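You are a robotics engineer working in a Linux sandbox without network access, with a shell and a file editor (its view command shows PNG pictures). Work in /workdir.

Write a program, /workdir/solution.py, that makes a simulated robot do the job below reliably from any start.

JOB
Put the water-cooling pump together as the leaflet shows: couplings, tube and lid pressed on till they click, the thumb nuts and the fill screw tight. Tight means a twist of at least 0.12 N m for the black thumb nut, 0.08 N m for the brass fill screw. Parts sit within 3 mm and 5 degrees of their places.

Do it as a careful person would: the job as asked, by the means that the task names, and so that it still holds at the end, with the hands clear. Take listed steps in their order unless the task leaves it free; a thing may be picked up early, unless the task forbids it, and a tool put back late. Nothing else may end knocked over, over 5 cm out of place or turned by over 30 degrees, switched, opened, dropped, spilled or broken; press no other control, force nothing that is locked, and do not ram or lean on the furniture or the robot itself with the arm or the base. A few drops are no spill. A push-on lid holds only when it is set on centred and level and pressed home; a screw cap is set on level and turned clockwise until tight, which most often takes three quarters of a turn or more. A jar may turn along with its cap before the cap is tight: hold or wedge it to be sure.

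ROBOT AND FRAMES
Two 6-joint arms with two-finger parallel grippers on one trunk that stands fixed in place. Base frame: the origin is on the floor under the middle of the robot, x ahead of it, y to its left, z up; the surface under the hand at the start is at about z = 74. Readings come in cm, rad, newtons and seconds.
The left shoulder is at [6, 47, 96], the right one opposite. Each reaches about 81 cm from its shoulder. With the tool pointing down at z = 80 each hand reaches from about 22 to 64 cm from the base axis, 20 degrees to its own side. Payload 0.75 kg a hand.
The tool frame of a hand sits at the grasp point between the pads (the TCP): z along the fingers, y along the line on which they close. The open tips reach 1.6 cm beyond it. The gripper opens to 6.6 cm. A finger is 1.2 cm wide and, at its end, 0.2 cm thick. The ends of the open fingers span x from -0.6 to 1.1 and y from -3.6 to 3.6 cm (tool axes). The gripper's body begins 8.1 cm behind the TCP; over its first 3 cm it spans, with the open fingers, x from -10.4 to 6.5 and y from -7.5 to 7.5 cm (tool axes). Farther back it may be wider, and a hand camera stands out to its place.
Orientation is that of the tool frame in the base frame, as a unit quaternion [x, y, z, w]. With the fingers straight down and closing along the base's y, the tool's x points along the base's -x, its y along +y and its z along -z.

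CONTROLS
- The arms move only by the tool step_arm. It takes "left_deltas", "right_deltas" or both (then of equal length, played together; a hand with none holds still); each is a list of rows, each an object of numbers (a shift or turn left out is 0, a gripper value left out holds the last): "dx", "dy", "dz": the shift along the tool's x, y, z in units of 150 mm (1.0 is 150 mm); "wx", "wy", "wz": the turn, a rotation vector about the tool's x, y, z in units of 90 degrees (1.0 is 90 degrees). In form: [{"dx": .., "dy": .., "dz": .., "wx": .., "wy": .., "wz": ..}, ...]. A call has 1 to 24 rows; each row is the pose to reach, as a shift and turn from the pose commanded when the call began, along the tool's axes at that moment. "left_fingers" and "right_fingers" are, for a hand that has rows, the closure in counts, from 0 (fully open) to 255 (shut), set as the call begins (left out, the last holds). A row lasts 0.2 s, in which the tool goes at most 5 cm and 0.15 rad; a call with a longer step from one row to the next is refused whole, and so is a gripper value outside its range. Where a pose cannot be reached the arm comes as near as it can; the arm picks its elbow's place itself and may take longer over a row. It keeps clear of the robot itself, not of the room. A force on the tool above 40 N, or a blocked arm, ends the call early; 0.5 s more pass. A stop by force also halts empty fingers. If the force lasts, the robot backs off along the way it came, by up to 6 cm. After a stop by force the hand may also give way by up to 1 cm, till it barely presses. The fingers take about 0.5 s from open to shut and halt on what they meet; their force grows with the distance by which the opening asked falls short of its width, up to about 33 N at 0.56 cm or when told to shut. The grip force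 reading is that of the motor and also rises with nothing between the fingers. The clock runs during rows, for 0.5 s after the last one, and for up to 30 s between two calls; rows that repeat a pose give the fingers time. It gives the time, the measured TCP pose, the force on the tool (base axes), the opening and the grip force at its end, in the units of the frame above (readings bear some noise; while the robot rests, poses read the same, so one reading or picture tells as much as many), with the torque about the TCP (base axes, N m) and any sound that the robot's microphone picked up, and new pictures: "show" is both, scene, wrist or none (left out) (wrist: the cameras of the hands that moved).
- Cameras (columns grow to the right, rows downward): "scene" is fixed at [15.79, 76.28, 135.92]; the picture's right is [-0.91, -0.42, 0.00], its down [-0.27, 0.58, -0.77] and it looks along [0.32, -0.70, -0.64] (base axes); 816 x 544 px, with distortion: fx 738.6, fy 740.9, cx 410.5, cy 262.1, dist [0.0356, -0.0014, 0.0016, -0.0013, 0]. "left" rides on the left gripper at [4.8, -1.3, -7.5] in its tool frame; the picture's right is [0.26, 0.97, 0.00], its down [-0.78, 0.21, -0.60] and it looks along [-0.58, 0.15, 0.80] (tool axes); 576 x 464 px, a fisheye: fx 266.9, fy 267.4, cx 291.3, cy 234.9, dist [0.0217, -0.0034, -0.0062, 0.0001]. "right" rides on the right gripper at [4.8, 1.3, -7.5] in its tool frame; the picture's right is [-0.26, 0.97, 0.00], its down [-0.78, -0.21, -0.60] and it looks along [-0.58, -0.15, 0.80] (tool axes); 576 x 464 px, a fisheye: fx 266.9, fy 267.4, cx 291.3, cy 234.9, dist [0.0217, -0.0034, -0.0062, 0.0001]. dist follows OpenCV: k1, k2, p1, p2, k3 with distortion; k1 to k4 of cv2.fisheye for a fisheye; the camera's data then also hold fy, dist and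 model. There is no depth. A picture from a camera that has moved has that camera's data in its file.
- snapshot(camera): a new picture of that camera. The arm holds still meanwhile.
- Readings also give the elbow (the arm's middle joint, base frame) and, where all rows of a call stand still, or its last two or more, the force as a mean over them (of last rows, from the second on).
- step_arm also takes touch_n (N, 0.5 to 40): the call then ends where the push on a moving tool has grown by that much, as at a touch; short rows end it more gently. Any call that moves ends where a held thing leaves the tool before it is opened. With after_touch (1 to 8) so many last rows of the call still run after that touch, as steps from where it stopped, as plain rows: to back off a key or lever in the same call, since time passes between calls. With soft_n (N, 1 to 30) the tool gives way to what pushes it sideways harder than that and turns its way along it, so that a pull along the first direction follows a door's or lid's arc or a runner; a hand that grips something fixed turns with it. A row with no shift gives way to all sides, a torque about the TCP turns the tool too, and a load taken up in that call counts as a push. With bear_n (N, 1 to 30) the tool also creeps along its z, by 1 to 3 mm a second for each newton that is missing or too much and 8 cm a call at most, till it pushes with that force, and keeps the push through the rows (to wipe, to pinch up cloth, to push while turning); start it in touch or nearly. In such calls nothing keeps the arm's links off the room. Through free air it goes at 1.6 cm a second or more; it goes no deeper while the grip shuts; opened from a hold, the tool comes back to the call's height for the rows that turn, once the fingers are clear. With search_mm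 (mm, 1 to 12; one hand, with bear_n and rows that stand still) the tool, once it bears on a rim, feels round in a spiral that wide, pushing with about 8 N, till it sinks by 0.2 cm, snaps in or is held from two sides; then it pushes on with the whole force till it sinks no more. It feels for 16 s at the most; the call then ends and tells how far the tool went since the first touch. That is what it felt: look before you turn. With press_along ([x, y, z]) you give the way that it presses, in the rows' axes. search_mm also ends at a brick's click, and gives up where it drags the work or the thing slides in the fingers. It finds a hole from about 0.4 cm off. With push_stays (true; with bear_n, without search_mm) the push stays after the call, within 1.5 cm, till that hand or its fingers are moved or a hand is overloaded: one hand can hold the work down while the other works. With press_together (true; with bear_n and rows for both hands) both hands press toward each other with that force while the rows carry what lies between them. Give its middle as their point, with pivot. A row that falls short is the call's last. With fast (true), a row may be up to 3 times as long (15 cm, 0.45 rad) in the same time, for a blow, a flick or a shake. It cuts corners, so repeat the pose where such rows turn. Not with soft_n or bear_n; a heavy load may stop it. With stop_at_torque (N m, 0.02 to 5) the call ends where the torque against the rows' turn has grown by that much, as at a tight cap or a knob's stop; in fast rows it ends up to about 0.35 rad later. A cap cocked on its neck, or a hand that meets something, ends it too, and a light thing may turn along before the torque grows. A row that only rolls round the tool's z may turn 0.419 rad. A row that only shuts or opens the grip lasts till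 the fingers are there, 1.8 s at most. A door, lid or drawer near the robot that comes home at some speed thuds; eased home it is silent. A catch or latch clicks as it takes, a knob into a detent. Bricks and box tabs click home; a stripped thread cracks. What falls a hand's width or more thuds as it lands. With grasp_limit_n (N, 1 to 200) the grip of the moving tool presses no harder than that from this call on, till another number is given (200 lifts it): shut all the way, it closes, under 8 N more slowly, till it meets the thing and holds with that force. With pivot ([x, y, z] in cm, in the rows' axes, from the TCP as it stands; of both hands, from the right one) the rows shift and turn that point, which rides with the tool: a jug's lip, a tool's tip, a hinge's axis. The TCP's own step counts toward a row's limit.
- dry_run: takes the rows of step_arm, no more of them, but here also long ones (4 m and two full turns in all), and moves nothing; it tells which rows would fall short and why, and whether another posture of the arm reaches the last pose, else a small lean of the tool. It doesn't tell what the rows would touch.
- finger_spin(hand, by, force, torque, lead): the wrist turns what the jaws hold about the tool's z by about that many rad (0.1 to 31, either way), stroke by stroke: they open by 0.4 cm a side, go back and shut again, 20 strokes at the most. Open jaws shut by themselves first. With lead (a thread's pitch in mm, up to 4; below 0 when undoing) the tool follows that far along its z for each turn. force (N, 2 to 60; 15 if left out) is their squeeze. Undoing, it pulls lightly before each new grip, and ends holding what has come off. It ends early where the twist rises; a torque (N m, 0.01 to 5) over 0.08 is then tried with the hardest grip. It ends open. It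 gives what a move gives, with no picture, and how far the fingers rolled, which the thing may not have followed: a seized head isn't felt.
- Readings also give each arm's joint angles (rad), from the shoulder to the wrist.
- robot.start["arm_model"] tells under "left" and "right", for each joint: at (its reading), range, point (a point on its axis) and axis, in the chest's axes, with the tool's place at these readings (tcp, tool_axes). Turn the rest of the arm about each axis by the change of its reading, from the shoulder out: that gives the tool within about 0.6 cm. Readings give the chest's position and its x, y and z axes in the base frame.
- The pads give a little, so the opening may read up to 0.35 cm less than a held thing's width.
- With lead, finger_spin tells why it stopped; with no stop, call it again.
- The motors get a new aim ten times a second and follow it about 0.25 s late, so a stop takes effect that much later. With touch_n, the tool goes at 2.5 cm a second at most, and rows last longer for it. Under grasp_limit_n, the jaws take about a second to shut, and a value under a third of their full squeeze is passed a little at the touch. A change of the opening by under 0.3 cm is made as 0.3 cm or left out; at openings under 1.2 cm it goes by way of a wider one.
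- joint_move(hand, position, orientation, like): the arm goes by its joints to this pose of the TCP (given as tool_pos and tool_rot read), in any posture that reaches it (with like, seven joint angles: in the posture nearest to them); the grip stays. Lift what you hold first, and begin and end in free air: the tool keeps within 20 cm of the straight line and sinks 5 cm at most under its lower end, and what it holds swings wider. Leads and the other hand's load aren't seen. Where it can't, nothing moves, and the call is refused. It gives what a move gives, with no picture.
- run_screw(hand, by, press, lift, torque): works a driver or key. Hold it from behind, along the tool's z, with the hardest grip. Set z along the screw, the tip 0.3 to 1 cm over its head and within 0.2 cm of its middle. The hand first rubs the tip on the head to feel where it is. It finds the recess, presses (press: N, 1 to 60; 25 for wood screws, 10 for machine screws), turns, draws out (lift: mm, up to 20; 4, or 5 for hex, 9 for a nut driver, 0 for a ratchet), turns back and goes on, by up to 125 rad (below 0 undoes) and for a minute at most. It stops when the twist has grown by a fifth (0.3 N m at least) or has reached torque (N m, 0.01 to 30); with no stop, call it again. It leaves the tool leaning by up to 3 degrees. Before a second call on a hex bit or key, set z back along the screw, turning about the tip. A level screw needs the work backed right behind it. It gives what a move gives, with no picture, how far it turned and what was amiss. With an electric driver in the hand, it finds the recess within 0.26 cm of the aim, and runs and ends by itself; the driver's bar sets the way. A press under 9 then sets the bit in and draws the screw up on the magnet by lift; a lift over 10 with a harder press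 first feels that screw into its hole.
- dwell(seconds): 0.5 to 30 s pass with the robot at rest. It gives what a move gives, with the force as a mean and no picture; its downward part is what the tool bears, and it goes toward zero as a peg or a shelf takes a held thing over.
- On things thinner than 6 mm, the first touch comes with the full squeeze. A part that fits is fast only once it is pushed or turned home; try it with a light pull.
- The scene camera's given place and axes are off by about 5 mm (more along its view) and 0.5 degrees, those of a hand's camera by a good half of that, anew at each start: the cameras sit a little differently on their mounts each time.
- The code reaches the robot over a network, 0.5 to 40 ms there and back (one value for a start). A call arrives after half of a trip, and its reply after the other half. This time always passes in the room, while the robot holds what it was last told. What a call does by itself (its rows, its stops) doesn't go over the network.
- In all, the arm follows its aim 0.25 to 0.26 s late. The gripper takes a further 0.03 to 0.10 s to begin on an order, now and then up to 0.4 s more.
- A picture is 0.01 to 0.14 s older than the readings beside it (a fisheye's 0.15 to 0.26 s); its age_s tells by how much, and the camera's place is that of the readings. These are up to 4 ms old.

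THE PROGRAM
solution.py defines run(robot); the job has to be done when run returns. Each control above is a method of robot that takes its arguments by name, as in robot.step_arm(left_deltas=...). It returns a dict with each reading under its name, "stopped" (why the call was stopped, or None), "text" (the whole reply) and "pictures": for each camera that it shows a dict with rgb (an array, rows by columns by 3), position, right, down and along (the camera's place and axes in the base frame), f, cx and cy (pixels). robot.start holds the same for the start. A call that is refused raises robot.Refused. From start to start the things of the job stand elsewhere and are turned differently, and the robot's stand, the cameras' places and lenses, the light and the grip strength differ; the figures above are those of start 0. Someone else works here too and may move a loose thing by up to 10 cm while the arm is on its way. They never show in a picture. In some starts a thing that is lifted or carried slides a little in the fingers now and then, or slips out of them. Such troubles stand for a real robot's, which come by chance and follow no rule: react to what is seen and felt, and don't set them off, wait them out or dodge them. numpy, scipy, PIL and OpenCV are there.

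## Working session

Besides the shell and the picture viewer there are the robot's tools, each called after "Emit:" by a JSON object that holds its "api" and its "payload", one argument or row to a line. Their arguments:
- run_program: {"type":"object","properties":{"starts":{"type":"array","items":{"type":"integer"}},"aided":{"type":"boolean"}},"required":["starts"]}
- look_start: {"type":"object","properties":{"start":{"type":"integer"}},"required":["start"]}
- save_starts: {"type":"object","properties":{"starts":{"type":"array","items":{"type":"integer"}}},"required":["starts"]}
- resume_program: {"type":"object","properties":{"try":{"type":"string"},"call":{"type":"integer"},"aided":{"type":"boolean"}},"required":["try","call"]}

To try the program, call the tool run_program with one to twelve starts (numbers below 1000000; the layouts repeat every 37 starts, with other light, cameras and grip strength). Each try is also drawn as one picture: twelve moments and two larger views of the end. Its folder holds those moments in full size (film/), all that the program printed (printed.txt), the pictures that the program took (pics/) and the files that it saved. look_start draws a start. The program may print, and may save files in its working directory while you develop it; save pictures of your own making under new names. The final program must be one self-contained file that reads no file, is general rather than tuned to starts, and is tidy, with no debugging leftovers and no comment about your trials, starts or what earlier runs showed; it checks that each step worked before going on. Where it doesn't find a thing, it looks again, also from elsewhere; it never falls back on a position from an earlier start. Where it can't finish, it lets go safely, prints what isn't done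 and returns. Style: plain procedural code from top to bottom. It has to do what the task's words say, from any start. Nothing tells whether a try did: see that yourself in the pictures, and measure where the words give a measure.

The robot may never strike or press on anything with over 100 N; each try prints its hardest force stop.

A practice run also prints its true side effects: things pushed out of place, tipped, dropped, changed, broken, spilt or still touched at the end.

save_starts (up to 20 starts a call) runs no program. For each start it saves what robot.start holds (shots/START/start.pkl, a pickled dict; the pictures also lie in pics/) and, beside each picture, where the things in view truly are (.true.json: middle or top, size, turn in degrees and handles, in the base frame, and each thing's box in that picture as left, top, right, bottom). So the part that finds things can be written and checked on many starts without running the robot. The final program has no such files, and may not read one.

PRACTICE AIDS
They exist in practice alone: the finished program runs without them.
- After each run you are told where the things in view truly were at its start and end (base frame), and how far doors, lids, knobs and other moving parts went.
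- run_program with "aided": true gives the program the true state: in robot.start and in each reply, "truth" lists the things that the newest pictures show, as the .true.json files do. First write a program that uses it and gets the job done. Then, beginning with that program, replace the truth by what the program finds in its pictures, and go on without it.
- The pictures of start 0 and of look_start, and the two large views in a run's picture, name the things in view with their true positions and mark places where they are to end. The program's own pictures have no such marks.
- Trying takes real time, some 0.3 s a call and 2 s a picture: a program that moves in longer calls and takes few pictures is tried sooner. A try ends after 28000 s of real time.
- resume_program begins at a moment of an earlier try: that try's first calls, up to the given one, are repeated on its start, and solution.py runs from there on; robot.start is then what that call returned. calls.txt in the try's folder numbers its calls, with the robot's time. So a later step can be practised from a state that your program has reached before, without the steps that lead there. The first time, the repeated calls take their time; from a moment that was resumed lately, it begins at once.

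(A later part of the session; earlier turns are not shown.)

Emit:
{"api": "run_program", "payload": {
  "starts": [1001,1002,1003,1004,1005,1006,1007,1008,1009,1010,1011,1012]
}}

```text
start 1001: the program ran to its end; ended at 2129 s after 1255 calls; force stops 0; side effects: none; picture: runs/056_start1001/film.png
truly, at the start (base frame, cm): pump body middle [39.1, 3.4, 77.4], turned 175.0 degrees; orange impeller middle [22.3, 27.4, 75.1], turned 52.0 degrees; red seal ring middle [31.0, 24.8, 75.5], turned -78.0 degrees; white pump top middle [49.0, 24.3, 75.6], turned -60.0 degrees; blue strainer middle [44.8, -19.2, 76.8], turned -177.0 degrees; black thumb nut middle [24.0, -1.1, 74.7], turned 118.0 degrees; black thumb nut middle [38.2, -10.5, 74.7], turned 9.0 degrees; black thumb nut middle [19.7, -9.6, 74.7], turned -157.0 degrees; black thumb nut middle [36.6, 17.4, 74.7], turned -79.0 degrees; chrome hose coupling middle [47.1, 12.8, 74.9], turned 130.0 degrees; chrome hose coupling middle [22.4, 4.5, 74.9], turned -120.0 degrees; clear reservoir tube middle [24.0, 11.9, 76.3], turned -53.0 degrees; black reservoir lid middle [50.3, -13.9, 75.0], turned -80.0 degrees; brass fill screw middle [37.5, -5.9, 75.0], turned 89.0 degrees; fitting holder middle [31.6, -18.0, 74.7], turned -90.0 degrees; seal holder middle [31.0, 24.8, 74.9], turned -78.0 degrees
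truly, at the end (base frame, cm): pump body middle [33.8, 12.2, 77.4], turned -179.0 degrees; white pump top middle [33.8, 12.2, 79.6], turned -179.0 degrees; black thumb nut middle [27.7, 14.0, 80.9], turned -149.0 degrees; black thumb nut middle [27.7, 10.2, 80.9], turned -171.0 degrees; black thumb nut middle [39.9, 10.4, 80.9], turned 6.0 degrees; black thumb nut middle [39.9, 14.2, 80.9], turned 54.0 degrees; chrome hose coupling middle [30.8, 10.7, 81.1], turned 49.0 degrees; chrome hose coupling middle [30.8, 13.7, 81.1], turned -12.0 degrees; clear reservoir tube middle [35.6, 12.3, 84.7], turned -60.0 degrees; black reservoir lid middle [35.6, 12.3, 89.5], turned 124.0 degrees; brass fill screw middle [35.6, 12.3, 90.8], turned -74.0 degrees; key switch middle [29.7, -46.9, 75.5], turned -90.0 degrees; key switch middle [33.5, -46.9, 75.5], turned -90.0 degrees; key switch middle [29.7, -50.5, 75.5], turned -90.0 degrees; key switch middle [33.5, -50.5, 75.5], turned -90.0 degrees; key switch middle [29.7, -54.1, 75.5], turned -90.0 degrees
nut 1: the nut 1 is not where it was
The pump is assembled.

start 1002: the program ran to its end; ended at 1850 s after 1143 calls; force stops 0; side effects: none; picture: runs/056_start1002/film.png
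truly, at the start (base frame, cm): pump body middle [36.8, -5.0, 77.4], turned 146.0 degrees; orange impeller middle [37.3, 9.8, 75.1], turned 148.0 degrees; red seal ring middle [38.1, 20.2, 75.5], turned -72.0 degrees; white pump top middle [55.8, 13.0, 75.6], turned 50.0 degrees; blue strainer middle [25.8, -27.0, 76.8], turned 86.0 degrees; black thumb nut middle [52.8, -12.0, 74.7], turned 46.0 degrees; black thumb nut middle [33.8, -17.6, 74.7], turned -137.0 degrees; black thumb nut middle [53.4, -42.4, 74.7], turned -56.0 degrees; black thumb nut middle [30.1, -25.3, 74.7], turned 104.0 degrees; chrome hose coupling middle [38.5, -43.1, 74.9], turned -56.0 degrees; chrome hose coupling middle [59.8, -13.2, 74.9], turned -44.0 degrees; clear reservoir tube middle [49.9, -20.5, 76.3], turned 22.0 degrees; black reservoir lid middle [31.7, -31.7, 75.0], turned 132.0 degrees; brass fill screw middle [48.3, -29.3, 75.0], turned -141.0 degrees; seal holder middle [38.1, 20.2, 74.9], turned -72.0 degrees; fitting holder middle [41.6, -28.0, 74.7], turned -90.0 degrees
truly, at the end (base frame, cm): pump body middle [30.9, -5.1, 77.4], turned 111.0 degrees; white pump top middle [30.9, -5.1, 79.6], turned 111.0 degrees; blue strainer middle [31.5, -6.8, 83.0], turned 147.0 degrees; black thumb nut middle [30.5, 1.3, 80.9], turned -124.0 degrees; black thumb nut middle [26.9, -0.1, 80.9], turned 74.0 degrees; black thumb nut middle [31.3, -11.5, 80.9], turned 139.0 degrees; black thumb nut middle [34.9, -10.1, 80.9], turned -88.0 degrees; chrome hose coupling middle [28.4, -2.9, 81.2], turned 133.0 degrees; chrome hose coupling middle [31.2, -1.8, 81.2], turned 121.0 degrees; clear reservoir tube middle [31.5, -6.8, 84.7], turned -145.0 degrees; black reservoir lid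 middle [31.5, -6.8, 89.5], turned 164.0 degrees; brass fill screw middle [31.5, -6.8, 90.8], turned 105.0 degrees; key switch middle [39.7, -56.9, 75.5], turned -90.0 degrees; key switch middle [43.5, -56.9, 75.5], turned -90.0 degrees; key switch middle [39.7, -60.5, 75.5], turned -90.0 degrees; fitting holder middle [41.6, -28.0, 74.7], turned -90.0 degrees
The pump is assembled.

start 1003: the program ran to its end; ended at 1842 s after 1119 calls; force stops 0; side effects: none; picture: runs/056_start1003/film.png
truly, at the start (base frame, cm): pump body middle [45.1, -6.3, 77.4], turned 11.0 degrees; orange impeller middle [32.7, 5.6, 75.1], turned -30.0 degrees; red seal ring middle [31.2, 20.0, 75.5], turned -91.0 degrees; white pump top middle [51.5, 18.9, 75.6], turned 85.0 degrees; blue strainer middle [47.2, -19.2, 76.8], turned -166.0 degrees; black thumb nut middle [33.0, -35.6, 74.7], turned 11.0 degrees; black thumb nut middle [55.5, -31.4, 74.7], turned -131.0 degrees; black thumb nut middle [31.9, -8.7, 74.7], turned -22.0 degrees; black thumb nut middle [26.0, -17.8, 74.7], turned 78.0 degrees; chrome hose coupling middle [61.8, -32.5, 74.9], turned -102.0 degrees; chrome hose coupling middle [35.3, -21.1, 74.9], turned -61.0 degrees; clear reservoir tube middle [50.1, 4.6, 76.3], turned 176.0 degrees; black reservoir lid middle [52.2, -16.9, 75.0], turned 88.0 degrees; brass fill screw middle [60.6, 5.9, 75.0], turned 93.0 degrees; seal holder middle [31.2, 20.0, 74.9], turned -91.0 degrees; fitting holder middle [41.6, -23.0, 74.7], turned -90.0 degrees
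truly, at the end (base frame, cm): pump body middle [31.7, -2.7, 77.4], turned -56.0 degrees; white pump top middle [31.8, -2.6, 79.6], turned -56.0 degrees; blue strainer middle [30.8, -1.2, 83.0], turned 112.0 degrees; black thumb nut middle [26.7, 1.3, 80.9], turned -132.0 degrees; black thumb nut middle [33.6, -8.8, 80.9], turned 25.0 degrees; black thumb nut middle [36.7, -6.7, 80.9], turned 132.0 degrees; black thumb nut middle [29.9, 3.4, 80.9], turned -125.0 degrees; chrome hose coupling middle [32.2, -6.0, 81.1], turned -61.0 degrees; chrome hose coupling middle [34.7, -4.3, 81.1], turned -62.0 degrees; clear reservoir tube middle [30.7, -1.2, 84.7], turned 77.0 degrees; black reservoir lid middle [30.7, -1.2, 89.5], turned 105.0 degrees; brass fill screw middle [30.7, -1.2, 90.8], turned -78.0 degrees; key switch middle [39.7, -51.9, 75.5], turned -90.0 degrees; key switch middle [39.7, -55.5, 75.5], turned -90.0 degrees; key switch middle [43.5, -51.9, 75.5], turned -90.0 degrees; key switch middle [39.7, -59.1, 75.5], turned -90.0 degrees
The pump is assembled.

start 1004: the program ran to its end; ended at 2157 s after 1295 calls; force stops 0; side effects: none; picture: runs/056_start1004/film.png
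truly, at the start (base frame, cm): pump body middle [51.5, 9.5, 77.4], turned 178.0 degrees; orange impeller middle [34.4, 14.9, 75.1], turned -143.0 degrees; red seal ring middle [35.0, 32.4, 75.5], turned -73.0 degrees; white pump top middle [51.3, 23.7, 75.6], turned -11.0 degrees; blue strainer middle [33.1, -4.1, 76.8], turned -53.0 degrees; black thumb nut middle [39.6, 17.0, 74.7], turned 171.0 degrees; black thumb nut middle [29.3, 7.3, 74.7], turned 42.0 degrees; black thumb nut middle [31.2, -23.6, 74.7], turned 139.0 degrees; black thumb nut middle [52.0, 1.1, 74.7], turned 158.0 degrees; chrome hose coupling middle [30.3, -15.0, 74.9], turned -163.0 degrees; chrome hose coupling middle [60.0, 0.2, 74.9], turned 45.0 degrees; clear reservoir tube middle [53.5, -16.9, 76.3], turned 132.0 degrees; black reservoir lid middle [32.8, -29.8, 75.0], turned 167.0 degrees; brass fill screw middle [51.2, -28.1, 75.0], turned 127.0 degrees; seal holder middle [35.0, 32.4, 74.9], turned -73.0 degrees; fitting holder middle [41.6, -13.0, 74.7], turned -90.0 degrees
truly, at the end (base frame, cm): pump body middle [36.1, 9.2, 77.4], turned -163.0 degrees; white pump top middle [36.2, 9.3, 79.6], turned -163.0 degrees; blue strainer middle [37.8, 9.8, 83.0], turned -151.0 degrees; black thumb nut middle [41.4, 12.8, 80.9], turned -12.0 degrees; black thumb nut middle [42.5, 9.2, 80.9], turned -139.0 degrees; black thumb nut middle [30.8, 5.7, 80.9], turned -16.0 degrees; black thumb nut middle [29.7, 9.3, 80.9], turned -65.0 degrees; chrome hose coupling middle [33.8, 7.0, 81.2], turned -30.0 degrees; chrome hose coupling middle [32.9, 9.8, 81.1], turned -4.0 degrees; clear reservoir tube middle [37.9, 9.8, 84.7], turned 60.0 degrees; black reservoir lid middle [37.9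, 9.8, 89.5], turned 39.0 degrees; brass fill screw middle [37.9, 9.8, 90.8], turned 48.0 degrees; key switch middle [39.7, -41.9, 75.5], turned -90.0 degrees; key switch middle [39.7, -45.5, 75.5], turned -90.0 degrees; key switch middle [39.7, -49.1, 75.5], turned -90.0 degrees; seal holder middle [35.0, 32.4, 74.9], turned -73.0 degrees
The pump is assembled.

start 1005: the program ran to its end; ended at 2101 s after 1246 calls; force stops 0; side effects: none; picture: runs/056_start1005/film.png
truly, at the start (base frame, cm): pump body middle [52.7, 17.5, 77.4], turned -94.0 degrees; orange impeller middle [42.9, 20.3, 75.1], turned 67.0 degrees; red seal ring middle [26.6, 20.5, 75.5], turned -65.0 degrees; white pump top middle [26.8, 3.3, 75.6], turned -64.0 degrees; blue strainer middle [40.2, -3.1, 76.8], turned 24.0 degrees; black thumb nut middle [46.7, -13.2, 74.7], turned -124.0 degrees; black thumb nut middle [46.0, -27.8, 74.7], turned 57.0 degrees; black thumb nut middle [35.5, -36.2, 74.7], turned 124.0 degrees; black thumb nut middle [54.8, -28.5, 74.7], turned 173.0 degrees; chrome hose coupling middle [43.9, -37.7, 74.9], turned 159.0 degrees; chrome hose coupling middle [45.6, -6.9, 74.9], turned -160.0 degrees; clear reservoir tube middle [40.3, 5.4, 76.3], turned -60.0 degrees; black reservoir lid middle [48.0, -19.9, 75.0], turned 115.0 degrees; brass fill screw middle [26.8, -9.4, 75.0], turned -47.0 degrees; fitting holder middle [36.6, -23.0, 74.7], turned -90.0 degrees; seal holder middle [26.6, 20.5, 74.9], turned -65.0 degrees
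truly, at the end (base frame, cm): pump body middle [48.0, 26.5, 77.4], turned -76.0 degrees; white pump top middle [48.0, 26.5, 79.6], turned -76.0 degrees; blue strainer middle [47.5, 28.2, 83.0], turned 44.0 degrees; black thumb nut middle [44.6, 31.9, 80.9], turned 114.0 degrees; black thumb nut middle [51.3, 21.0, 80.9], turned -86.0 degrees; black thumb nut middle [47.6, 20.1, 80.9], turned -7.0 degrees; black thumb nut middle [48.3, 32.9, 80.9], turned 70.0 degrees; chrome hose coupling middle [50.1, 24.0, 81.2], turned 126.0 degrees; chrome hose coupling middle [47.2, 23.3, 81.1], turned 53.0 degrees; clear reservoir tube middle [47.5, 28.3, 84.7], turned 120.0 degrees; black reservoir lid middle [47.5, 28.3, 89.5], turned 167.0 degrees; brass fill screw middle [47.5, 28.3, 90.8], turned -155.0 degrees; key switch middle [34.7, -51.9, 75.5], turned -90.0 degrees; key switch middle [34.7, -55.5, 75.5], turned -90.0 degrees; key switch middle [38.5, -51.9, 75.5], turned -90.0 degrees; key switch middle [38.5, -55.5, 75.5], turned -90.0 degrees
nut 2: the nut 2 is not where it was
The pump is assembled.

start 1006: the program ran to its end; ended at 2038 s after 1206 calls; force stops 0; side effects: none; picture: runs/056_start1006/film.png
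truly, at the start (base frame, cm): pump body middle [38.3, 10.3, 77.4], turned 89.0 degrees; orange impeller middle [49.9, 17.0, 75.1], turned -111.0 degrees; red seal ring middle [30.0, 24.7, 75.5], turned -101.0 degrees; white pump top middle [46.2, 29.2, 75.6], turned -127.0 degrees; blue strainer middle [37.2, -2.6, 76.8], turned -43.0 degrees; black thumb nut middle [44.6, -4.9, 74.7], turned -29.0 degrees; black thumb nut middle [24.0, -20.9, 74.7], turned -111.0 degrees; black thumb nut middle [28.2, -22.2, 74.7], turned -148.0 degrees; black thumb nut middle [25.1, 5.6, 74.7], turned 46.0 degrees; chrome hose coupling middle [46.4, -10.1, 74.9], turned -79.0 degrees; chrome hose coupling middle [49.9, 9.0, 74.9], turned 176.0 degrees; clear reservoir tube middle [25.2, -12.3, 76.3], turned 167.0 degrees; black reservoir lid middle [28.3, -28.5, 75.0], turned -119.0 degrees; brass fill screw middle [44.5, -17.4, 75.0], turned -13.0 degrees; fitting holder middle [36.6, -18.0, 74.7], turned -90.0 degrees; seal holder middle [30.0, 24.7, 74.9], turned -101.0 degrees
truly, at the end (base frame, cm): pump body middle [34.8, 10.6, 77.4], turned 75.0 degrees; white pump top middle [34.7, 10.6, 79.6], turned 75.0 degrees; blue strainer middle [34.2, 8.8, 83.0], turned 86.0 degrees; black thumb nut middle [35.0, 4.2, 80.9], turned 150.0 degrees; black thumb nut middle [38.2, 16.0, 80.9], turned 50.0 degrees; black thumb nut middle [34.6, 17.0, 80.9], turned 4.0 degrees; black thumb nut middle [31.4, 5.2, 80.9], turned 157.0 degrees; chrome hose coupling middle [34.0, 13.9, 81.2], turned -89.0 degrees; chrome hose coupling middle [37.0, 13.1, 81.1], turned 16.0 degrees; clear reservoir tube middle [34.3, 8.8, 84.7], turned 58.0 degrees; black reservoir lid middle [34.3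, 8.8, 89.5], turned 38.0 degrees; brass fill screw middle [34.3, 8.8, 90.8], turned 146.0 degrees; key switch middle [34.7, -46.9, 75.5], turned -90.0 degrees; key switch middle [34.7, -50.5, 75.5], turned -90.0 degrees; key switch middle [38.5, -46.9, 75.5], turned -90.0 degrees; key switch middle [34.7, -54.1, 75.5], turned -90.0 degrees
lid: the lid is not where it was
The pump is assembled.

start 1007: the program ran to its end; ended at 1964 s after 1209 calls; force stops 0; side effects: none; picture: runs/056_start1007/film.png
truly, at the start (base frame, cm): pump body middle [47.0, 1.3, 77.4], turned -179.0 degrees; orange impeller middle [43.3, -9.7, 75.1], turned -146.0 degrees; red seal ring middle [29.1, 12.7, 75.5], turned -100.0 degrees; white pump top middle [41.7, 19.3, 75.6], turned -83.0 degrees; blue strainer middle [41.8, -15.9, 76.8], turned -37.0 degrees; black thumb nut middle [26.3, -25.7, 74.7], turned -77.0 degrees; black thumb nut middle [25.7, -36.0, 74.7], turned 31.0 degrees; black thumb nut middle [56.0, -20.5, 74.7], turned -80.0 degrees; black thumb nut middle [23.3, -7.9, 74.7], turned 179.0 degrees; chrome hose coupling middle [56.0, -15.4, 74.9], turned 95.0 degrees; chrome hose coupling middle [27.9, -19.5, 74.9], turned -176.0 degrees; clear reservoir tube middle [32.0, -2.9, 76.3], turned -22.0 degrees; black reservoir lid middle [45.4, -27.8, 75.0], turned -87.0 degrees; brass fill screw middle [50.9, -23.8, 75.0], turned 113.0 degrees; seal holder middle [29.1, 12.7, 74.9], turned -100.0 degrees; fitting holder middle [36.6, -28.0, 74.7], turned -90.0 degrees
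truly, at the end (base frame, cm): pump body middle [30.4, -2.8, 77.4], turned 146.0 degrees; white pump top middle [30.5, -2.8, 79.6], turned 146.0 degrees; blue strainer middle [32.0, -3.8, 83.0], turned 45.0 degrees; black thumb nut middle [26.5, 2.2, 80.9], turned 96.0 degrees; black thumb nut middle [24.3, -1.0, 80.9], turned -145.0 degrees; black thumb nut middle [36.5, -4.7, 80.9], turned 93.0 degrees; black thumb nut middle [34.4, -7.8, 80.9], turned 16.0 degrees; chrome hose coupling middle [27.1, -2.4, 81.1], turned 106.0 degrees; chrome hose coupling middle [28.9, 0.1, 81.3], turned 115.0 degrees; clear reservoir tube middle [32.0, -3.8, 84.7], turned -149.0 degrees; black reservoir lid middle [32.0, -3.8, 89.5], turned -62.0 degrees; brass fill screw middle [32.0, -3.8, 90.8], turned -5.0 degrees; key switch middle [34.7, -56.9, 75.5], turned -90.0 degrees; key switch middle [38.5, -56.9, 75.5], turned -90.0 degrees; fitting holder middle [36.6, -28.0, 74.7], turned -90.0 degrees; key switch middle [34.7, -60.5, 75.5], turned -90.0 degrees
The pump is assembled.

start 1008: the program ran to its end; ended at 1925 s after 1212 calls; force stops 0; side effects: none; picture: runs/056_start1008/film.png
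truly, at the start (base frame, cm): pump body middle [38.9, 12.0, 77.4], turned -87.0 degrees; orange impeller middle [48.2, 47.5, 75.1], turned -106.0 degrees; red seal ring middle [26.6, 32.5, 75.5], turned -68.0 degrees; white pump top middle [42.1, 31.9, 75.6], turned -54.0 degrees; blue strainer middle [48.7, -9.8, 76.8], turned 162.0 degrees; black thumb nut middle [52.9, 9.9, 74.7], turned 29.0 degrees; black thumb nut middle [50.8, -1.7, 74.7], turned 48.0 degrees; black thumb nut middle [43.4, -11.6, 74.7], turned -157.0 degrees; black thumb nut middle [30.5, -8.3, 74.7], turned -125.0 degrees; chrome hose coupling middle [48.7, 10.6, 74.9], turned -74.0 degrees; chrome hose coupling middle [31.6, -22.5, 74.9], turned -116.0 degrees; clear reservoir tube middle [25.6, 11.7, 76.3], turned 28.0 degrees; black reservoir lid middle [58.1, 16.7, 75.0], turned 22.0 degrees; brass fill screw middle [27.3, -0.1, 75.0], turned 5.0 degrees; fitting holder middle [36.6, -8.0, 74.7], turned -90.0 degrees; seal holder middle [26.6, 32.5, 74.9], turned -68.0 degrees
truly, at the end (base frame, cm): pump body middle [37.0, 12.3, 77.4], turned -91.0 degrees; white pump top middle [37.1, 12.2, 79.6], turned -91.0 degrees; black thumb nut middle [39.0, 18.3, 80.9], turned 54.0 degrees; black thumb nut middle [35.0, 6.2, 80.9], turned 89.0 degrees; black thumb nut middle [35.2, 18.4, 80.9], turned -16.0 degrees; black thumb nut middle [38.8, 6.1, 80.9], turned 42.0 degrees; chrome hose coupling middle [35.5, 9.2, 81.1], turned 62.0 degrees; chrome hose coupling middle [38.5, 9.2, 81.1], turned 109.0 degrees; clear reservoir tube middle [37.1, 14.0, 84.7], turned -29.0 degrees; black reservoir lid middle [37.1, 14.0, 89.5], turned -166.0 degrees; brass fill screw middle [37.1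, 14.0, 90.8], turned -113.0 degrees; key switch middle [34.7, -44.1, 75.5], turned -90.0 degrees; key switch middle [34.7, -40.5, 75.5], turned -90.0 degrees; key switch middle [34.7, -36.9, 75.5], turned -90.0 degrees; key switch middle [38.5, -44.1, 75.5], turned -90.0 degrees; key switch middle [38.5, -40.5, 75.5], turned -90.0 degrees
The pump is assembled.

start 1009: the program ran to its end; ended at 2116 s after 1194 calls; force stops 0; side effects: none; picture: runs/056_start1009/film.png
truly, at the start (base frame, cm): pump body middle [47.5, 9.1, 77.4], turned -92.0 degrees; orange impeller middle [28.9, -10.1, 75.1], turned -68.0 degrees; red seal ring middle [35.8, 30.7, 75.5], turned -78.0 degrees; white pump top middle [50.6, 33.8, 75.6], turned 117.0 degrees; blue strainer middle [36.4, -5.4, 76.8], turned -77.0 degrees; black thumb nut middle [30.4, -19.8, 74.7], turned -68.0 degrees; black thumb nut middle [39.5, -0.7, 74.7], turned -113.0 degrees; black thumb nut middle [52.5, -13.1, 74.7], turned 86.0 degrees; black thumb nut middle [31.2, -3.8, 74.7], turned -132.0 degrees; chrome hose coupling middle [36.4, 10.6, 74.9], turned 131.0 degrees; chrome hose coupling middle [32.7, 15.6, 74.9], turned -160.0 degrees; clear reservoir tube middle [63.7, -18.8, 76.3], turned -79.0 degrees; black reservoir lid middle [53.7, -22.1, 75.0], turned 51.0 degrees; brass fill screw middle [54.8, -4.6, 75.0], turned -42.0 degrees; seal holder middle [35.8, 30.7, 74.9], turned -78.0 degrees; fitting holder middle [41.6, -13.0, 74.7], turned -90.0 degrees
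truly, at the end (base frame, cm): pump body middle [32.4, 10.4, 77.4], turned -109.0 degrees; white pump top middle [32.5, 10.4, 79.6], turned -109.0 degrees; blue strainer middle [33.0, 12.2, 83.0], turned -115.0 degrees; black thumb nut middle [36.2, 15.6, 80.9], turned 139.0 degrees; black thumb nut middle [32.2, 4.1, 80.9], turned 38.0 degrees; black thumb nut middle [28.6, 5.3, 80.9], turned -125.0 degrees; black thumb nut middle [32.6, 16.8, 80.9], turned 57.0 degrees; chrome hose coupling middle [32.9, 7.2, 81.2], turned -109.0 degrees; chrome hose coupling middle [30.0, 8.1, 81.1], turned 15.0 degrees; clear reservoir tube middle [63.7, -22.4, 76.4], turned -71.0 degrees; black reservoir lid middle [53.7, -22.1, 75.0], turned 51.0 degrees; brass fill screw middle [54.8, -4.6, 75.0], turned -42.0 degrees; key switch middle [39.7, -41.9, 75.5], turned -90.0 degrees; key switch middle [39.7, -45.5, 75.5], turned -90.0 degrees; key switch middle [39.7, -49.1, 75.5], turned -90.0 degrees; key switch middle [43.5, -41.9, 75.5], turned -90.0 degrees
impeller: the coupling 2 is not where it was
nut 3: the nut 3 has slid in the fingers
tube: the fingers do not get down to the tube
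tube: the fingers do not get down to the tube
tube: the fingers do not get down to the tube
tube: the fingers do not get down to the tube
tube: the fingers do not get down to the tube
tube: the fingers do not get down to the tube
tube: the fingers do not get down to the tube
tube: the fingers do not get down to the tube
tube: the fingers do not get down to the tube
tube: the fingers do not get down to the tube
Not done: tube, lid, screw

start 1010: the program ran to its end; ended at 2495 s after 1452 calls; force stops 0; side effects: none; picture: runs/056_start1010/film.png
truly, at the start (base frame, cm): pump body middle [45.9, 5.4, 77.4], turned 179.0 degrees; orange impeller middle [29.8, 11.5, 75.1], turned -128.0 degrees; red seal ring middle [37.2, 28.8, 75.5], turned -93.0 degrees; white pump top middle [52.6, 25.2, 75.6], turned -37.0 degrees; blue strainer middle [56.9, -1.7, 76.8], turned -96.0 degrees; black thumb nut middle [33.0, -9.9, 74.7], turned -98.0 degrees; black thumb nut middle [46.2, -37.6, 74.7], turned -109.0 degrees; black thumb nut middle [49.7, -29.2, 74.7], turned -120.0 degrees; black thumb nut middle [59.1, -34.6, 74.7], turned -116.0 degrees; chrome hose coupling middle [43.9, -5.8, 74.9], turned 22.0 degrees; chrome hose coupling middle [51.4, -9.4, 74.9], turned -7.0 degrees; clear reservoir tube middle [61.1, -26.6, 76.3], turned 93.0 degrees; black reservoir lid middle [30.0, 0.2, 75.0], turned 11.0 degrees; brass fill screw middle [34.5, -29.7, 75.0], turned 93.0 degrees; fitting holder middle [41.6, -23.0, 74.7], turned -90.0 degrees; seal holder middle [37.2, 28.8, 74.9], turned -93.0 degrees
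truly, at the end (base frame, cm): pump body middle [42.5, 16.0, 77.4], turned -176.0 degrees; white pump top middle [42.6, 15.9, 79.6], turned -176.0 degrees; blue strainer middle [44.3, 16.0, 83.0], turned 156.0 degrees; black thumb nut middle [48.5, 18.2, 80.9], turned 61.0 degrees; black thumb nut middle [36.5, 13.7, 80.9], turned 98.0 degrees; black thumb nut middle [36.3, 17.5, 80.9], turned 74.0 degrees; black thumb nut middle [48.7, 14.4, 80.9], turned 70.0 degrees; chrome hose coupling middle [39.5, 17.2, 81.1], turned -100.0 degrees; chrome hose coupling middle [39.6, 14.2, 81.2], turned -63.0 degrees; clear reservoir tube middle [44.3, 16.0, 84.7], turned 14.0 degrees; black reservoir lid middle [44.3, 16.0, 89.5], turned -136.0 degrees; brass fill screw middle [44.3, 16.0, 90.8], turned 23.0 degrees; key switch middle [39.7, -51.9, 75.5], turned -90.0 degrees; key switch middle [39.7, -55.5, 75.5], turned -90.0 degrees; seal holder middle [37.2, 28.8, 74.9], turned -93.0 degrees; key switch middle [43.5, -51.9, 75.5], turned -90.0 degrees
ring: the ring does not sit right
nut 1: the nut 1 is not where it was
The pump is assembled.

start 1011: the program ran to its end; ended at 2014 s after 1212 calls; force stops 0; side effects: none; picture: runs/056_start1011/film.png
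truly, at the start (base frame, cm): pump body middle [46.6, 9.5, 77.4], turned -90.0 degrees; orange impeller middle [30.3, 19.7, 75.1], turned -99.0 degrees; red seal ring middle [34.6, 32.2, 75.5], turned -99.0 degrees; white pump top middle [48.8, 27.5, 75.6], turned 80.0 degrees; blue strainer middle [44.2, -4.2, 76.8], turned 142.0 degrees; black thumb nut middle [33.5, -25.9, 74.7], turned 70.0 degrees; black thumb nut middle [58.0, -16.4, 74.7], turned 1.0 degrees; black thumb nut middle [54.8, 1.2, 74.7], turned -123.0 degrees; black thumb nut middle [48.8, -2.9, 74.7], turned 68.0 degrees; chrome hose coupling middle [38.2, 24.1, 74.9], turned 4.0 degrees; chrome hose coupling middle [27.0, -9.0, 74.9], turned -33.0 degrees; clear reservoir tube middle [40.5, -25.8, 76.3], turned 162.0 degrees; black reservoir lid middle [50.3, -16.3, 75.0], turned -103.0 degrees; brass fill screw middle [35.3, 11.7, 75.0], turned -48.0 degrees; fitting holder middle [35.1, -3.4, 74.7], turned -108.0 degrees; seal holder middle [34.6, 32.2, 74.9], turned -99.0 degrees
truly, at the end (base frame, cm): pump body middle [39.1, 13.8, 77.4], turned -33.0 degrees; white pump top middle [39.1, 13.8, 79.6], turned -33.0 degrees; blue strainer middle [37.6, 14.8, 83.0], turned 172.0 degrees; black thumb nut middle [45.3, 12.1, 80.9], turned -88.0 degrees; black thumb nut middle [32.9, 15.5, 80.9], turned -144.0 degrees; black thumb nut middle [35.0, 18.7, 80.9], turned 87.0 degrees; black thumb nut middle [43.2, 8.9, 80.9], turned -62.0 degrees; chrome hose coupling middle [40.9, 10.9, 81.1], turned -161.0 degrees; chrome hose coupling middle [42.5, 13.4, 81.1], turned -85.0 degrees; clear reservoir tube middle [37.6, 14.8, 84.7], turned -170.0 degrees; black reservoir lid middle [37.6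, 14.8, 89.5], turned -52.0 degrees; brass fill screw middle [37.6, 14.8, 90.8], turned 142.0 degrees; key switch middle [39.7, -41.9, 75.5], turned -90.0 degrees; key switch middle [39.7, -45.5, 75.5], turned -90.0 degrees; key switch middle [39.7, -49.1, 75.5], turned -90.0 degrees; seal holder middle [34.6, 32.2, 74.9], turned -99.0 degrees
The pump is assembled.

start 1012: the program ran to its end; ended at 1947 s after 1191 calls; force stops 0; side effects: none; picture: runs/056_start1012/film.png
truly, at the start (base frame, cm): pump body middle [48.3, 13.3, 77.4], turned 73.0 degrees; orange impeller middle [62.4, 14.4, 75.1], turned 41.0 degrees; red seal ring middle [31.9, 35.0, 75.5], turned -111.0 degrees; white pump top middle [49.9, 41.3, 75.6], turned -3.0 degrees; blue strainer middle [29.5, 6.8, 76.8], turned 148.0 degrees; black thumb nut middle [65.9, 6.9, 74.7], turned -27.0 degrees; black thumb nut middle [37.1, 9.6, 74.7], turned -117.0 degrees; black thumb nut middle [57.1, -18.3, 74.7], turned 172.0 degrees; black thumb nut middle [27.4, -2.9, 74.7], turned 150.0 degrees; chrome hose coupling middle [32.2, 16.9, 74.9], turned 151.0 degrees; chrome hose coupling middle [54.6, -4.9, 74.9], turned 100.0 degrees; clear reservoir tube middle [42.8, 30.6, 76.3], turned -152.0 degrees; black reservoir lid middle [34.5, -6.5, 75.0], turned -110.0 degrees; brass fill screw middle [59.1, 1.2, 75.0], turned 178.0 degrees; fitting holder middle [41.6, -8.0, 74.7], turned -90.0 degrees; seal holder middle [31.9, 35.0, 74.9], turned -111.0 degrees
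truly, at the end (base frame, cm): pump body middle [41.4, 20.8, 77.4], turned 65.0 degrees; white pump top middle [41.4, 20.8, 79.6], turned 65.0 degrees; black thumb nut middle [37.0, 16.1, 80.9], turned 29.0 degrees; black thumb nut middle [42.3, 27.1, 80.9], turned 50.0 degrees; black thumb nut middle [45.7, 25.5, 80.9], turned -29.0 degrees; black thumb nut middle [40.5, 14.5, 80.9], turned -21.0 degrees; chrome hose coupling middle [44.0, 22.9, 81.2], turned 93.0 degrees; chrome hose coupling middle [41.3, 24.1, 81.2], turned -105.0 degrees; clear reservoir tube middle [40.6, 19.1, 84.7], turned -176.0 degrees; black reservoir lid middle [40.6, 19.1, 89.5], turned -78.0 degrees; brass fill screw middle [40.6, 19.1, 90.8], turned 52.0 degrees; seal holder middle [31.9, 35.0, 74.9], turned -111.0 degrees; key switch middle [39.7, -44.1, 75.5], turned -90.0 degrees; key switch middle [39.7, -40.5, 75.5], turned -90.0 degrees; key switch middle [39.7, -36.9, 75.5], turned -90.0 degrees; key switch middle [43.5, -44.1, 75.5], turned -90.0 degrees
The pump is assembled.
```

View /workdir/runs/056_start1009/film.png

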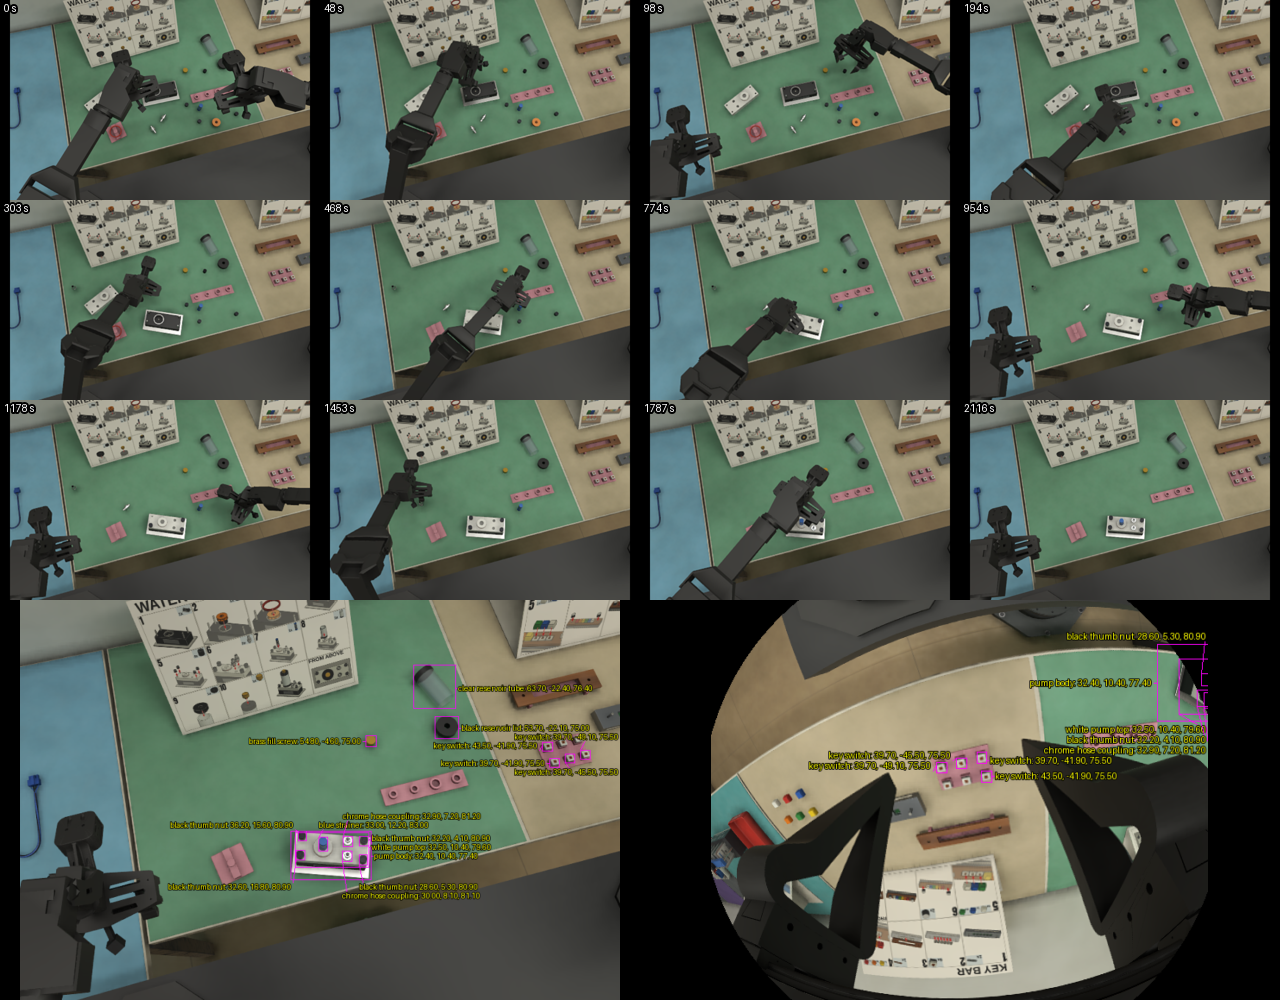

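```bash
cd /workdir && cp -r src src_v11 && cp final.py final_v11.py && ls runs/056_start1009 runs/056_start1009/film && ls runs/056_start1009/pics | tail -8 && ls runs/056_start1009/pics | wc -l && tail -50 runs/056_start1009/calls.txt | cut -c1-200
```

```text
runs/056_start1009:
calls.txt
film
film.png
pics
printed.txt
solution.py

runs/056_start1009/film:
00_0s.png
01_48s.png
02_98s.png
03_194s.png
04_303s.png
05_468s.png
06_774s.png
07_954s.png
08_1178s.png
09_1453s.png
10_1787s.png
11_2116s.png
958_left.json
958_left.png
963_left.json
963_left.png
968_left.json
968_left.png
994_right.json
994_right.png
364
1145 2006.5 s step_arm
1146 2007.8 s step_arm
1147 2009.3 s step_arm
1148 2011.1 s step_arm
1149 2015.0 s step_arm
1150 2020.1 s step_arm
1151 2023.7 s step_arm
1152 2026.4 s step_arm
1153 2026.9 s snapshot
1154 2027.2 s dry_run
1155 2028.1 s step_arm
1156 2031.0 s step_arm
1157 2034.7 s step_arm
1158 2039.8 s step_arm
1159 2043.4 s step_arm
1160 2043.9 s snapshot
1161 2045.1 s step_arm
1162 2046.8 s step_arm
1163 2048.1 s step_arm
1164 2049.5 s step_arm
1165 2051.6 s step_arm
1166 2052.9 s step_arm
1167 2054.2 s step_arm
1168 2055.8 s step_arm
1169 2057.5 s step_arm
1170 2061.4 s step_arm
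1171 2066.5 s step_arm
1172 2068.0 s step_arm
1173 2071.5 s step_arm
1174 2074.2 s step_arm
1175 2074.7 s snapshot
1176 2075.0 s dry_run
1177 2075.9 s step_arm
1178 2078.7 s step_arm
1179 2082.4 s step_arm
1180 2087.6 s step_arm
1181 2091.1 s step_arm
1182 2091.6 s snapshot
1183 2092.6 s step_arm
1184 2094.4 s step_arm
1185 2095.7 s step_arm
1186 2097.0 s step_arm
1187 2098.3 s step_arm
1188 2100.4 s step_arm
1189 2102.2 s step_arm
1190 2103.7 s step_arm
1191 2105.2 s step_arm
1192 2106.9 s step_arm
1193 2110.9 s step_arm
1194 2116.2 s step_arm
```

```bash
cd /workdir && ls runs/056_start1009/pics | grep png | sort -n | tail -26 | tr '\n' ' ' && cat > sheet.py <<'EOF'
import sys,glob,os,cv2,numpy as np
run,a,b=sys.argv[1],int(sys.argv[2]),int(sys.argv[3]);cols=int(sys.argv[4]) if len(sys.argv)>4 else 4
F=[f for f in sorted(glob.glob(f'runs/{run}/pics/*.png'),key=lambda f:int(os.path.basename(f).split('_')[0])) if a<=int(os.path.basename(f).split('_')[0])<=b and 'scene' not in f]
ims=[]
for f in F:
    im=(255*(cv2.imread(f)[:300,88:488]/255.)**.75).astype(np.uint8);cv2.putText(im,os.path.basename(f)[:-4],(5,15),0,.5,(0,255,255),1);ims.append(im)
while len(ims)%cols: ims.append(ims[0]*0)
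cv2.imwrite('v/a.png',np.vstack([np.hstack(ims[i:i+cols]) for i in range(0,len(ims),cols)]))
EOF
python sheet.py 056_start1009 990 1200; cat runs/056_start1009/pics/1182_right.json; cat e1.py
```

```text
1003_right.png 1012_right.png 1020_left.png 1028_left.png 1033_left.png 1035_left.png 1043_left.png 1049_right.png 1064_left.png 1072_right.png 1088_left.png 1095_right.png 1110_left.png 1117_right.png 1132_left.png 1139_right.png 1155_left.png 1162_right.png 1177_left.png 1184_right.png 1198_left.png 1206_right.png 1220_left.png 1227_right.png 1242_left.png 1250_right.png import hx
from hx import *
def adopt(robot,run,n):
    STATE['robot']=robot;s=robot.start;LAST['t']=s['t'];LAST['r']=s
    cks=[f for f in glob.glob(f'/workdir/runs/{run}/ck/*.pkl') if int(os.path.basename(f).split('_')[0])<=n]
    restore(max(cks,key=lambda f:int(os.path.basename(f).split('_')[0])))
    d=[d for d in pickle.load(open(f'/workdir/runs/{run}/logs.pkl','rb'))[0] if d['n']<=n][-1]
    THINGS.clear();THINGS.update(d.get('after',d['things']));STATE['busy']=d['hand'];N[0]=n
    for h in HANDS: ARM[h]['held']=None
    read(s)
    for h in HANDS: ARM[h]['aim']=ARM[h]['q']-SAG
    return d
def run(robot):
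    d=adopt(robot,'041_start6',244);hand=d['hand'];arm=ARM[hand];name='nut 1';grip=MOUNTING['nut']
    release(hand,3.0)
    def stroke(by,force,thr,rate=.125,x=.2):
        if arm['q'][5]+by>2.85: roll(hand,-2.0,.41)
        check_pump(hx.look(hand),6);THINGS[name]=THINGS['body']@frame(SEATS[name])
        R=pointing(heading(-tool(hand)[:3,0]));point=at(THINGS['body'],np.add(SEATS[name],grip['point']))
        settle(hand,frame(point-R@[x,0,grip['pad'][1]],R),.1);shut(hand,force);r0=LAST['r']
        turned,stopped=roll(hand,arm['aim'][5]+by,rate,**({'stop_at_torque':thr} if thr else {}));r=LAST['r']
        hx.call('snapshot',camera=hand);t=truth_of(name)
        log('S force',force,r0[hand+'_finger_force'],'thr',thr,'rate',rate,'turned',turned,stopped,'Mz',r0[hand+'_moment'][2],r[hand+'_moment'][2],'w',r0[hand+'_gripper_width'],arm['width'],'yaw',t['yaw']-TRUTH['b']['yaw'],TRUTH['b']['yaw'],[l for l in r['text'].split('\n') if 'torque' in l])
        release(hand,3.0)
    for thr in (.02,.03,.04,.06,.04,.06): stroke(.5,200,thr)
    for f in (6,6,6,6,10,10,15,15,20,20,200,200): stroke(.45,f,0)
    for thr in (.04,.06,.08,.1,.13,.04,.06,.08,.1,.13): stroke(.5,200,thr)
    for thr in (.06,.1,.13): stroke(.5,200,thr,.04)
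    for f in (6,10,15,20,200): stroke(-.3,f,0)cat: runs/056_start1009/pics/1182_right.json: No such file or directory
```

View /workdir/v/a.png

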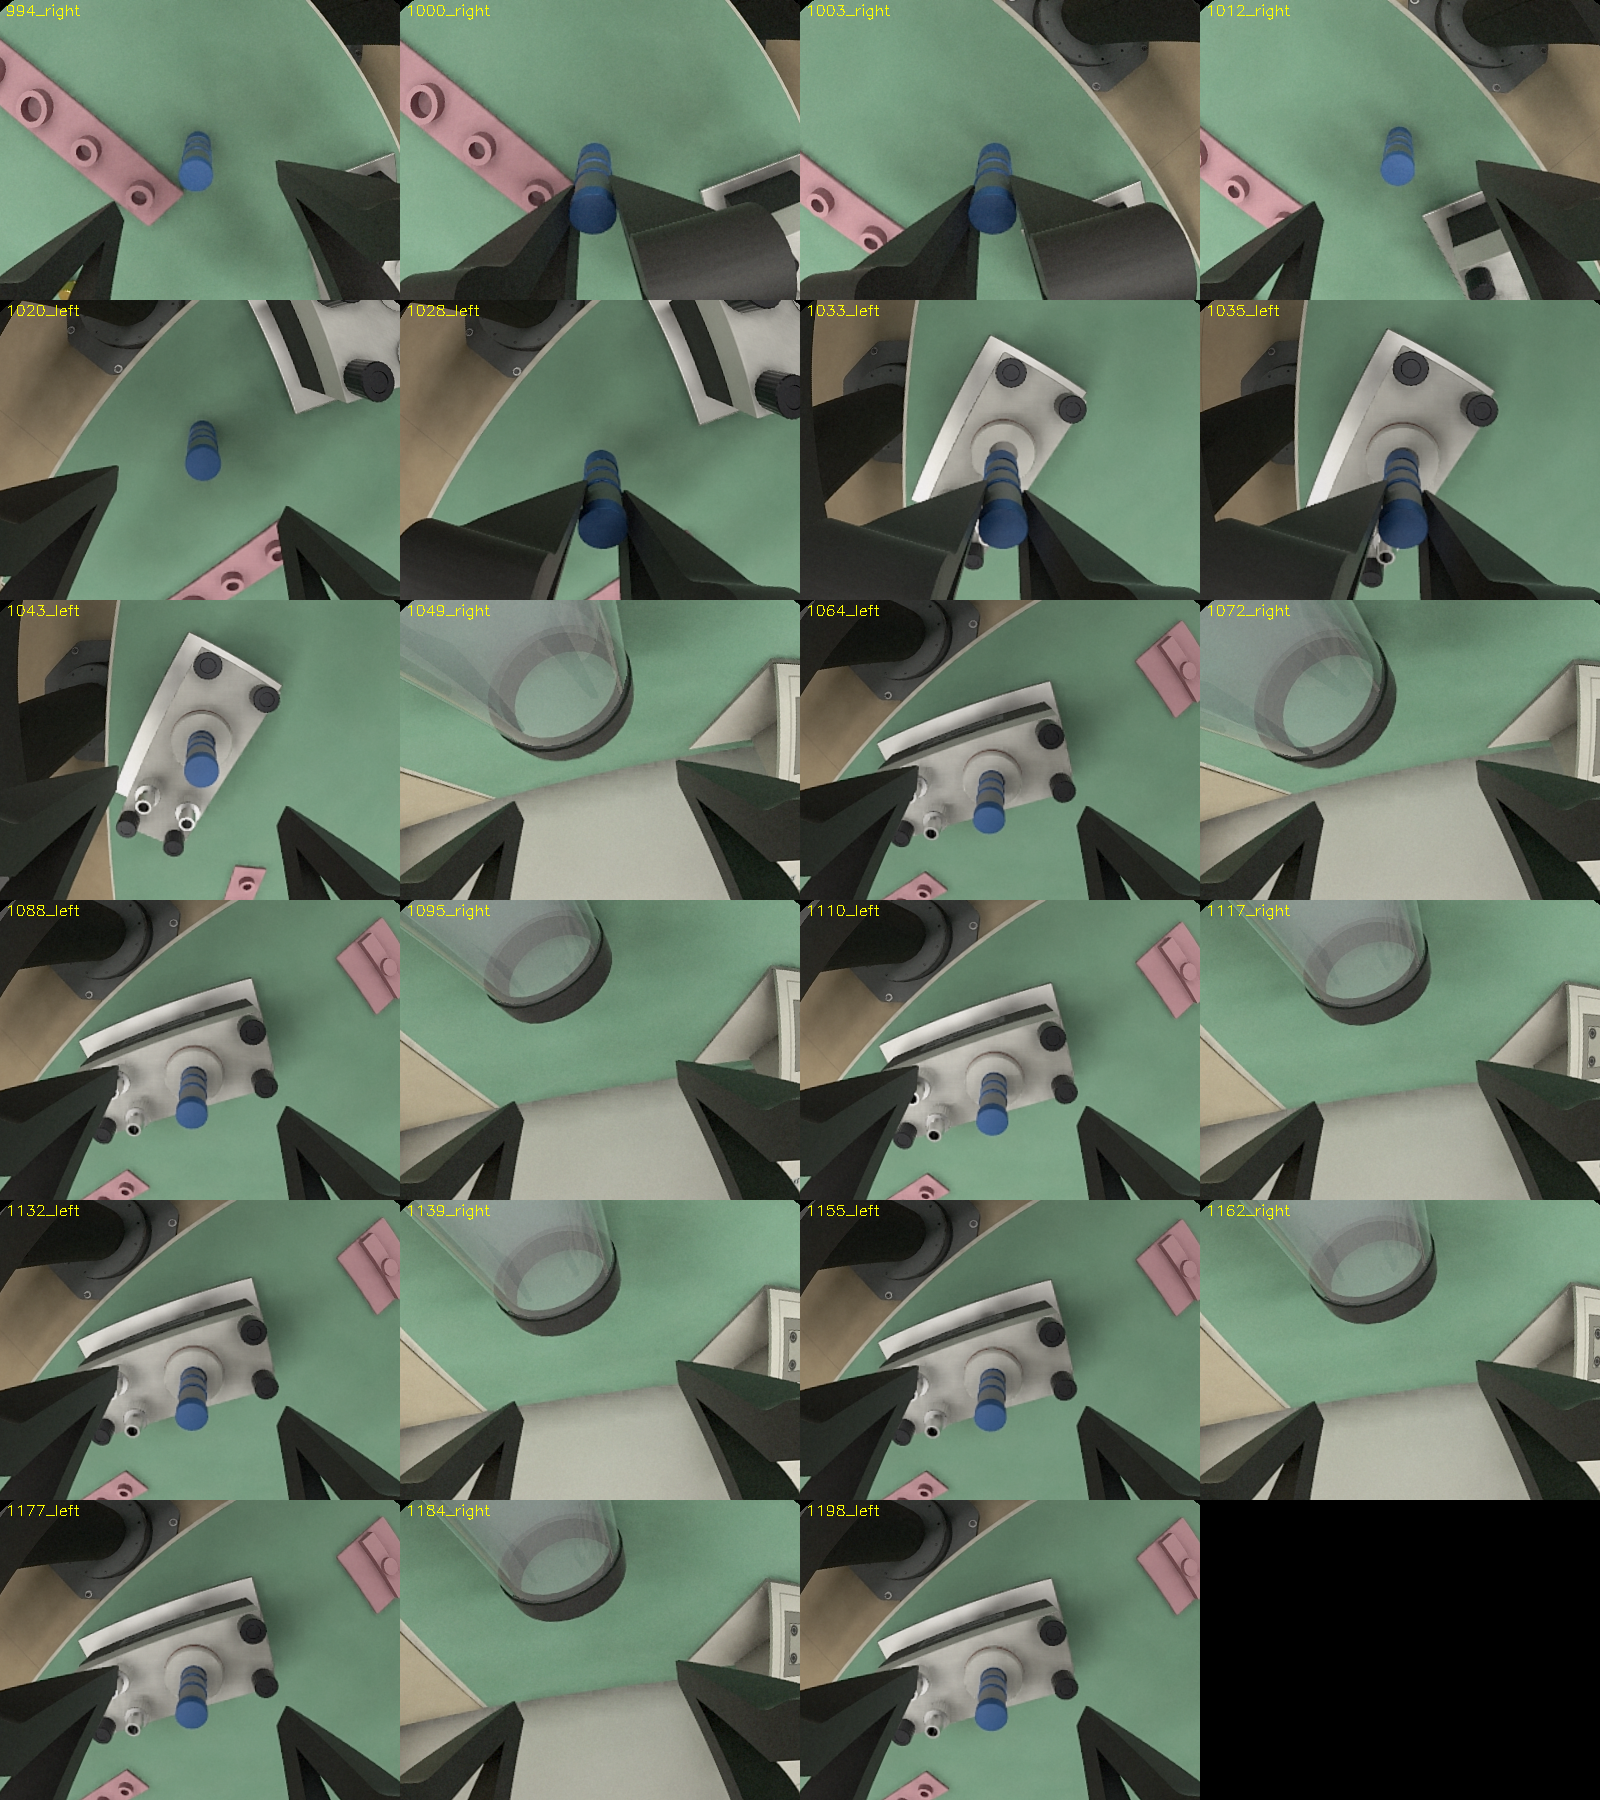

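Emit:
{"api": "save_starts", "payload": {
  "starts": [1009]
}}

```text
shots/1009: start.pkl, pics/000_scene.true.json, pics/000_right.true.json, pics/000_left.true.json
```

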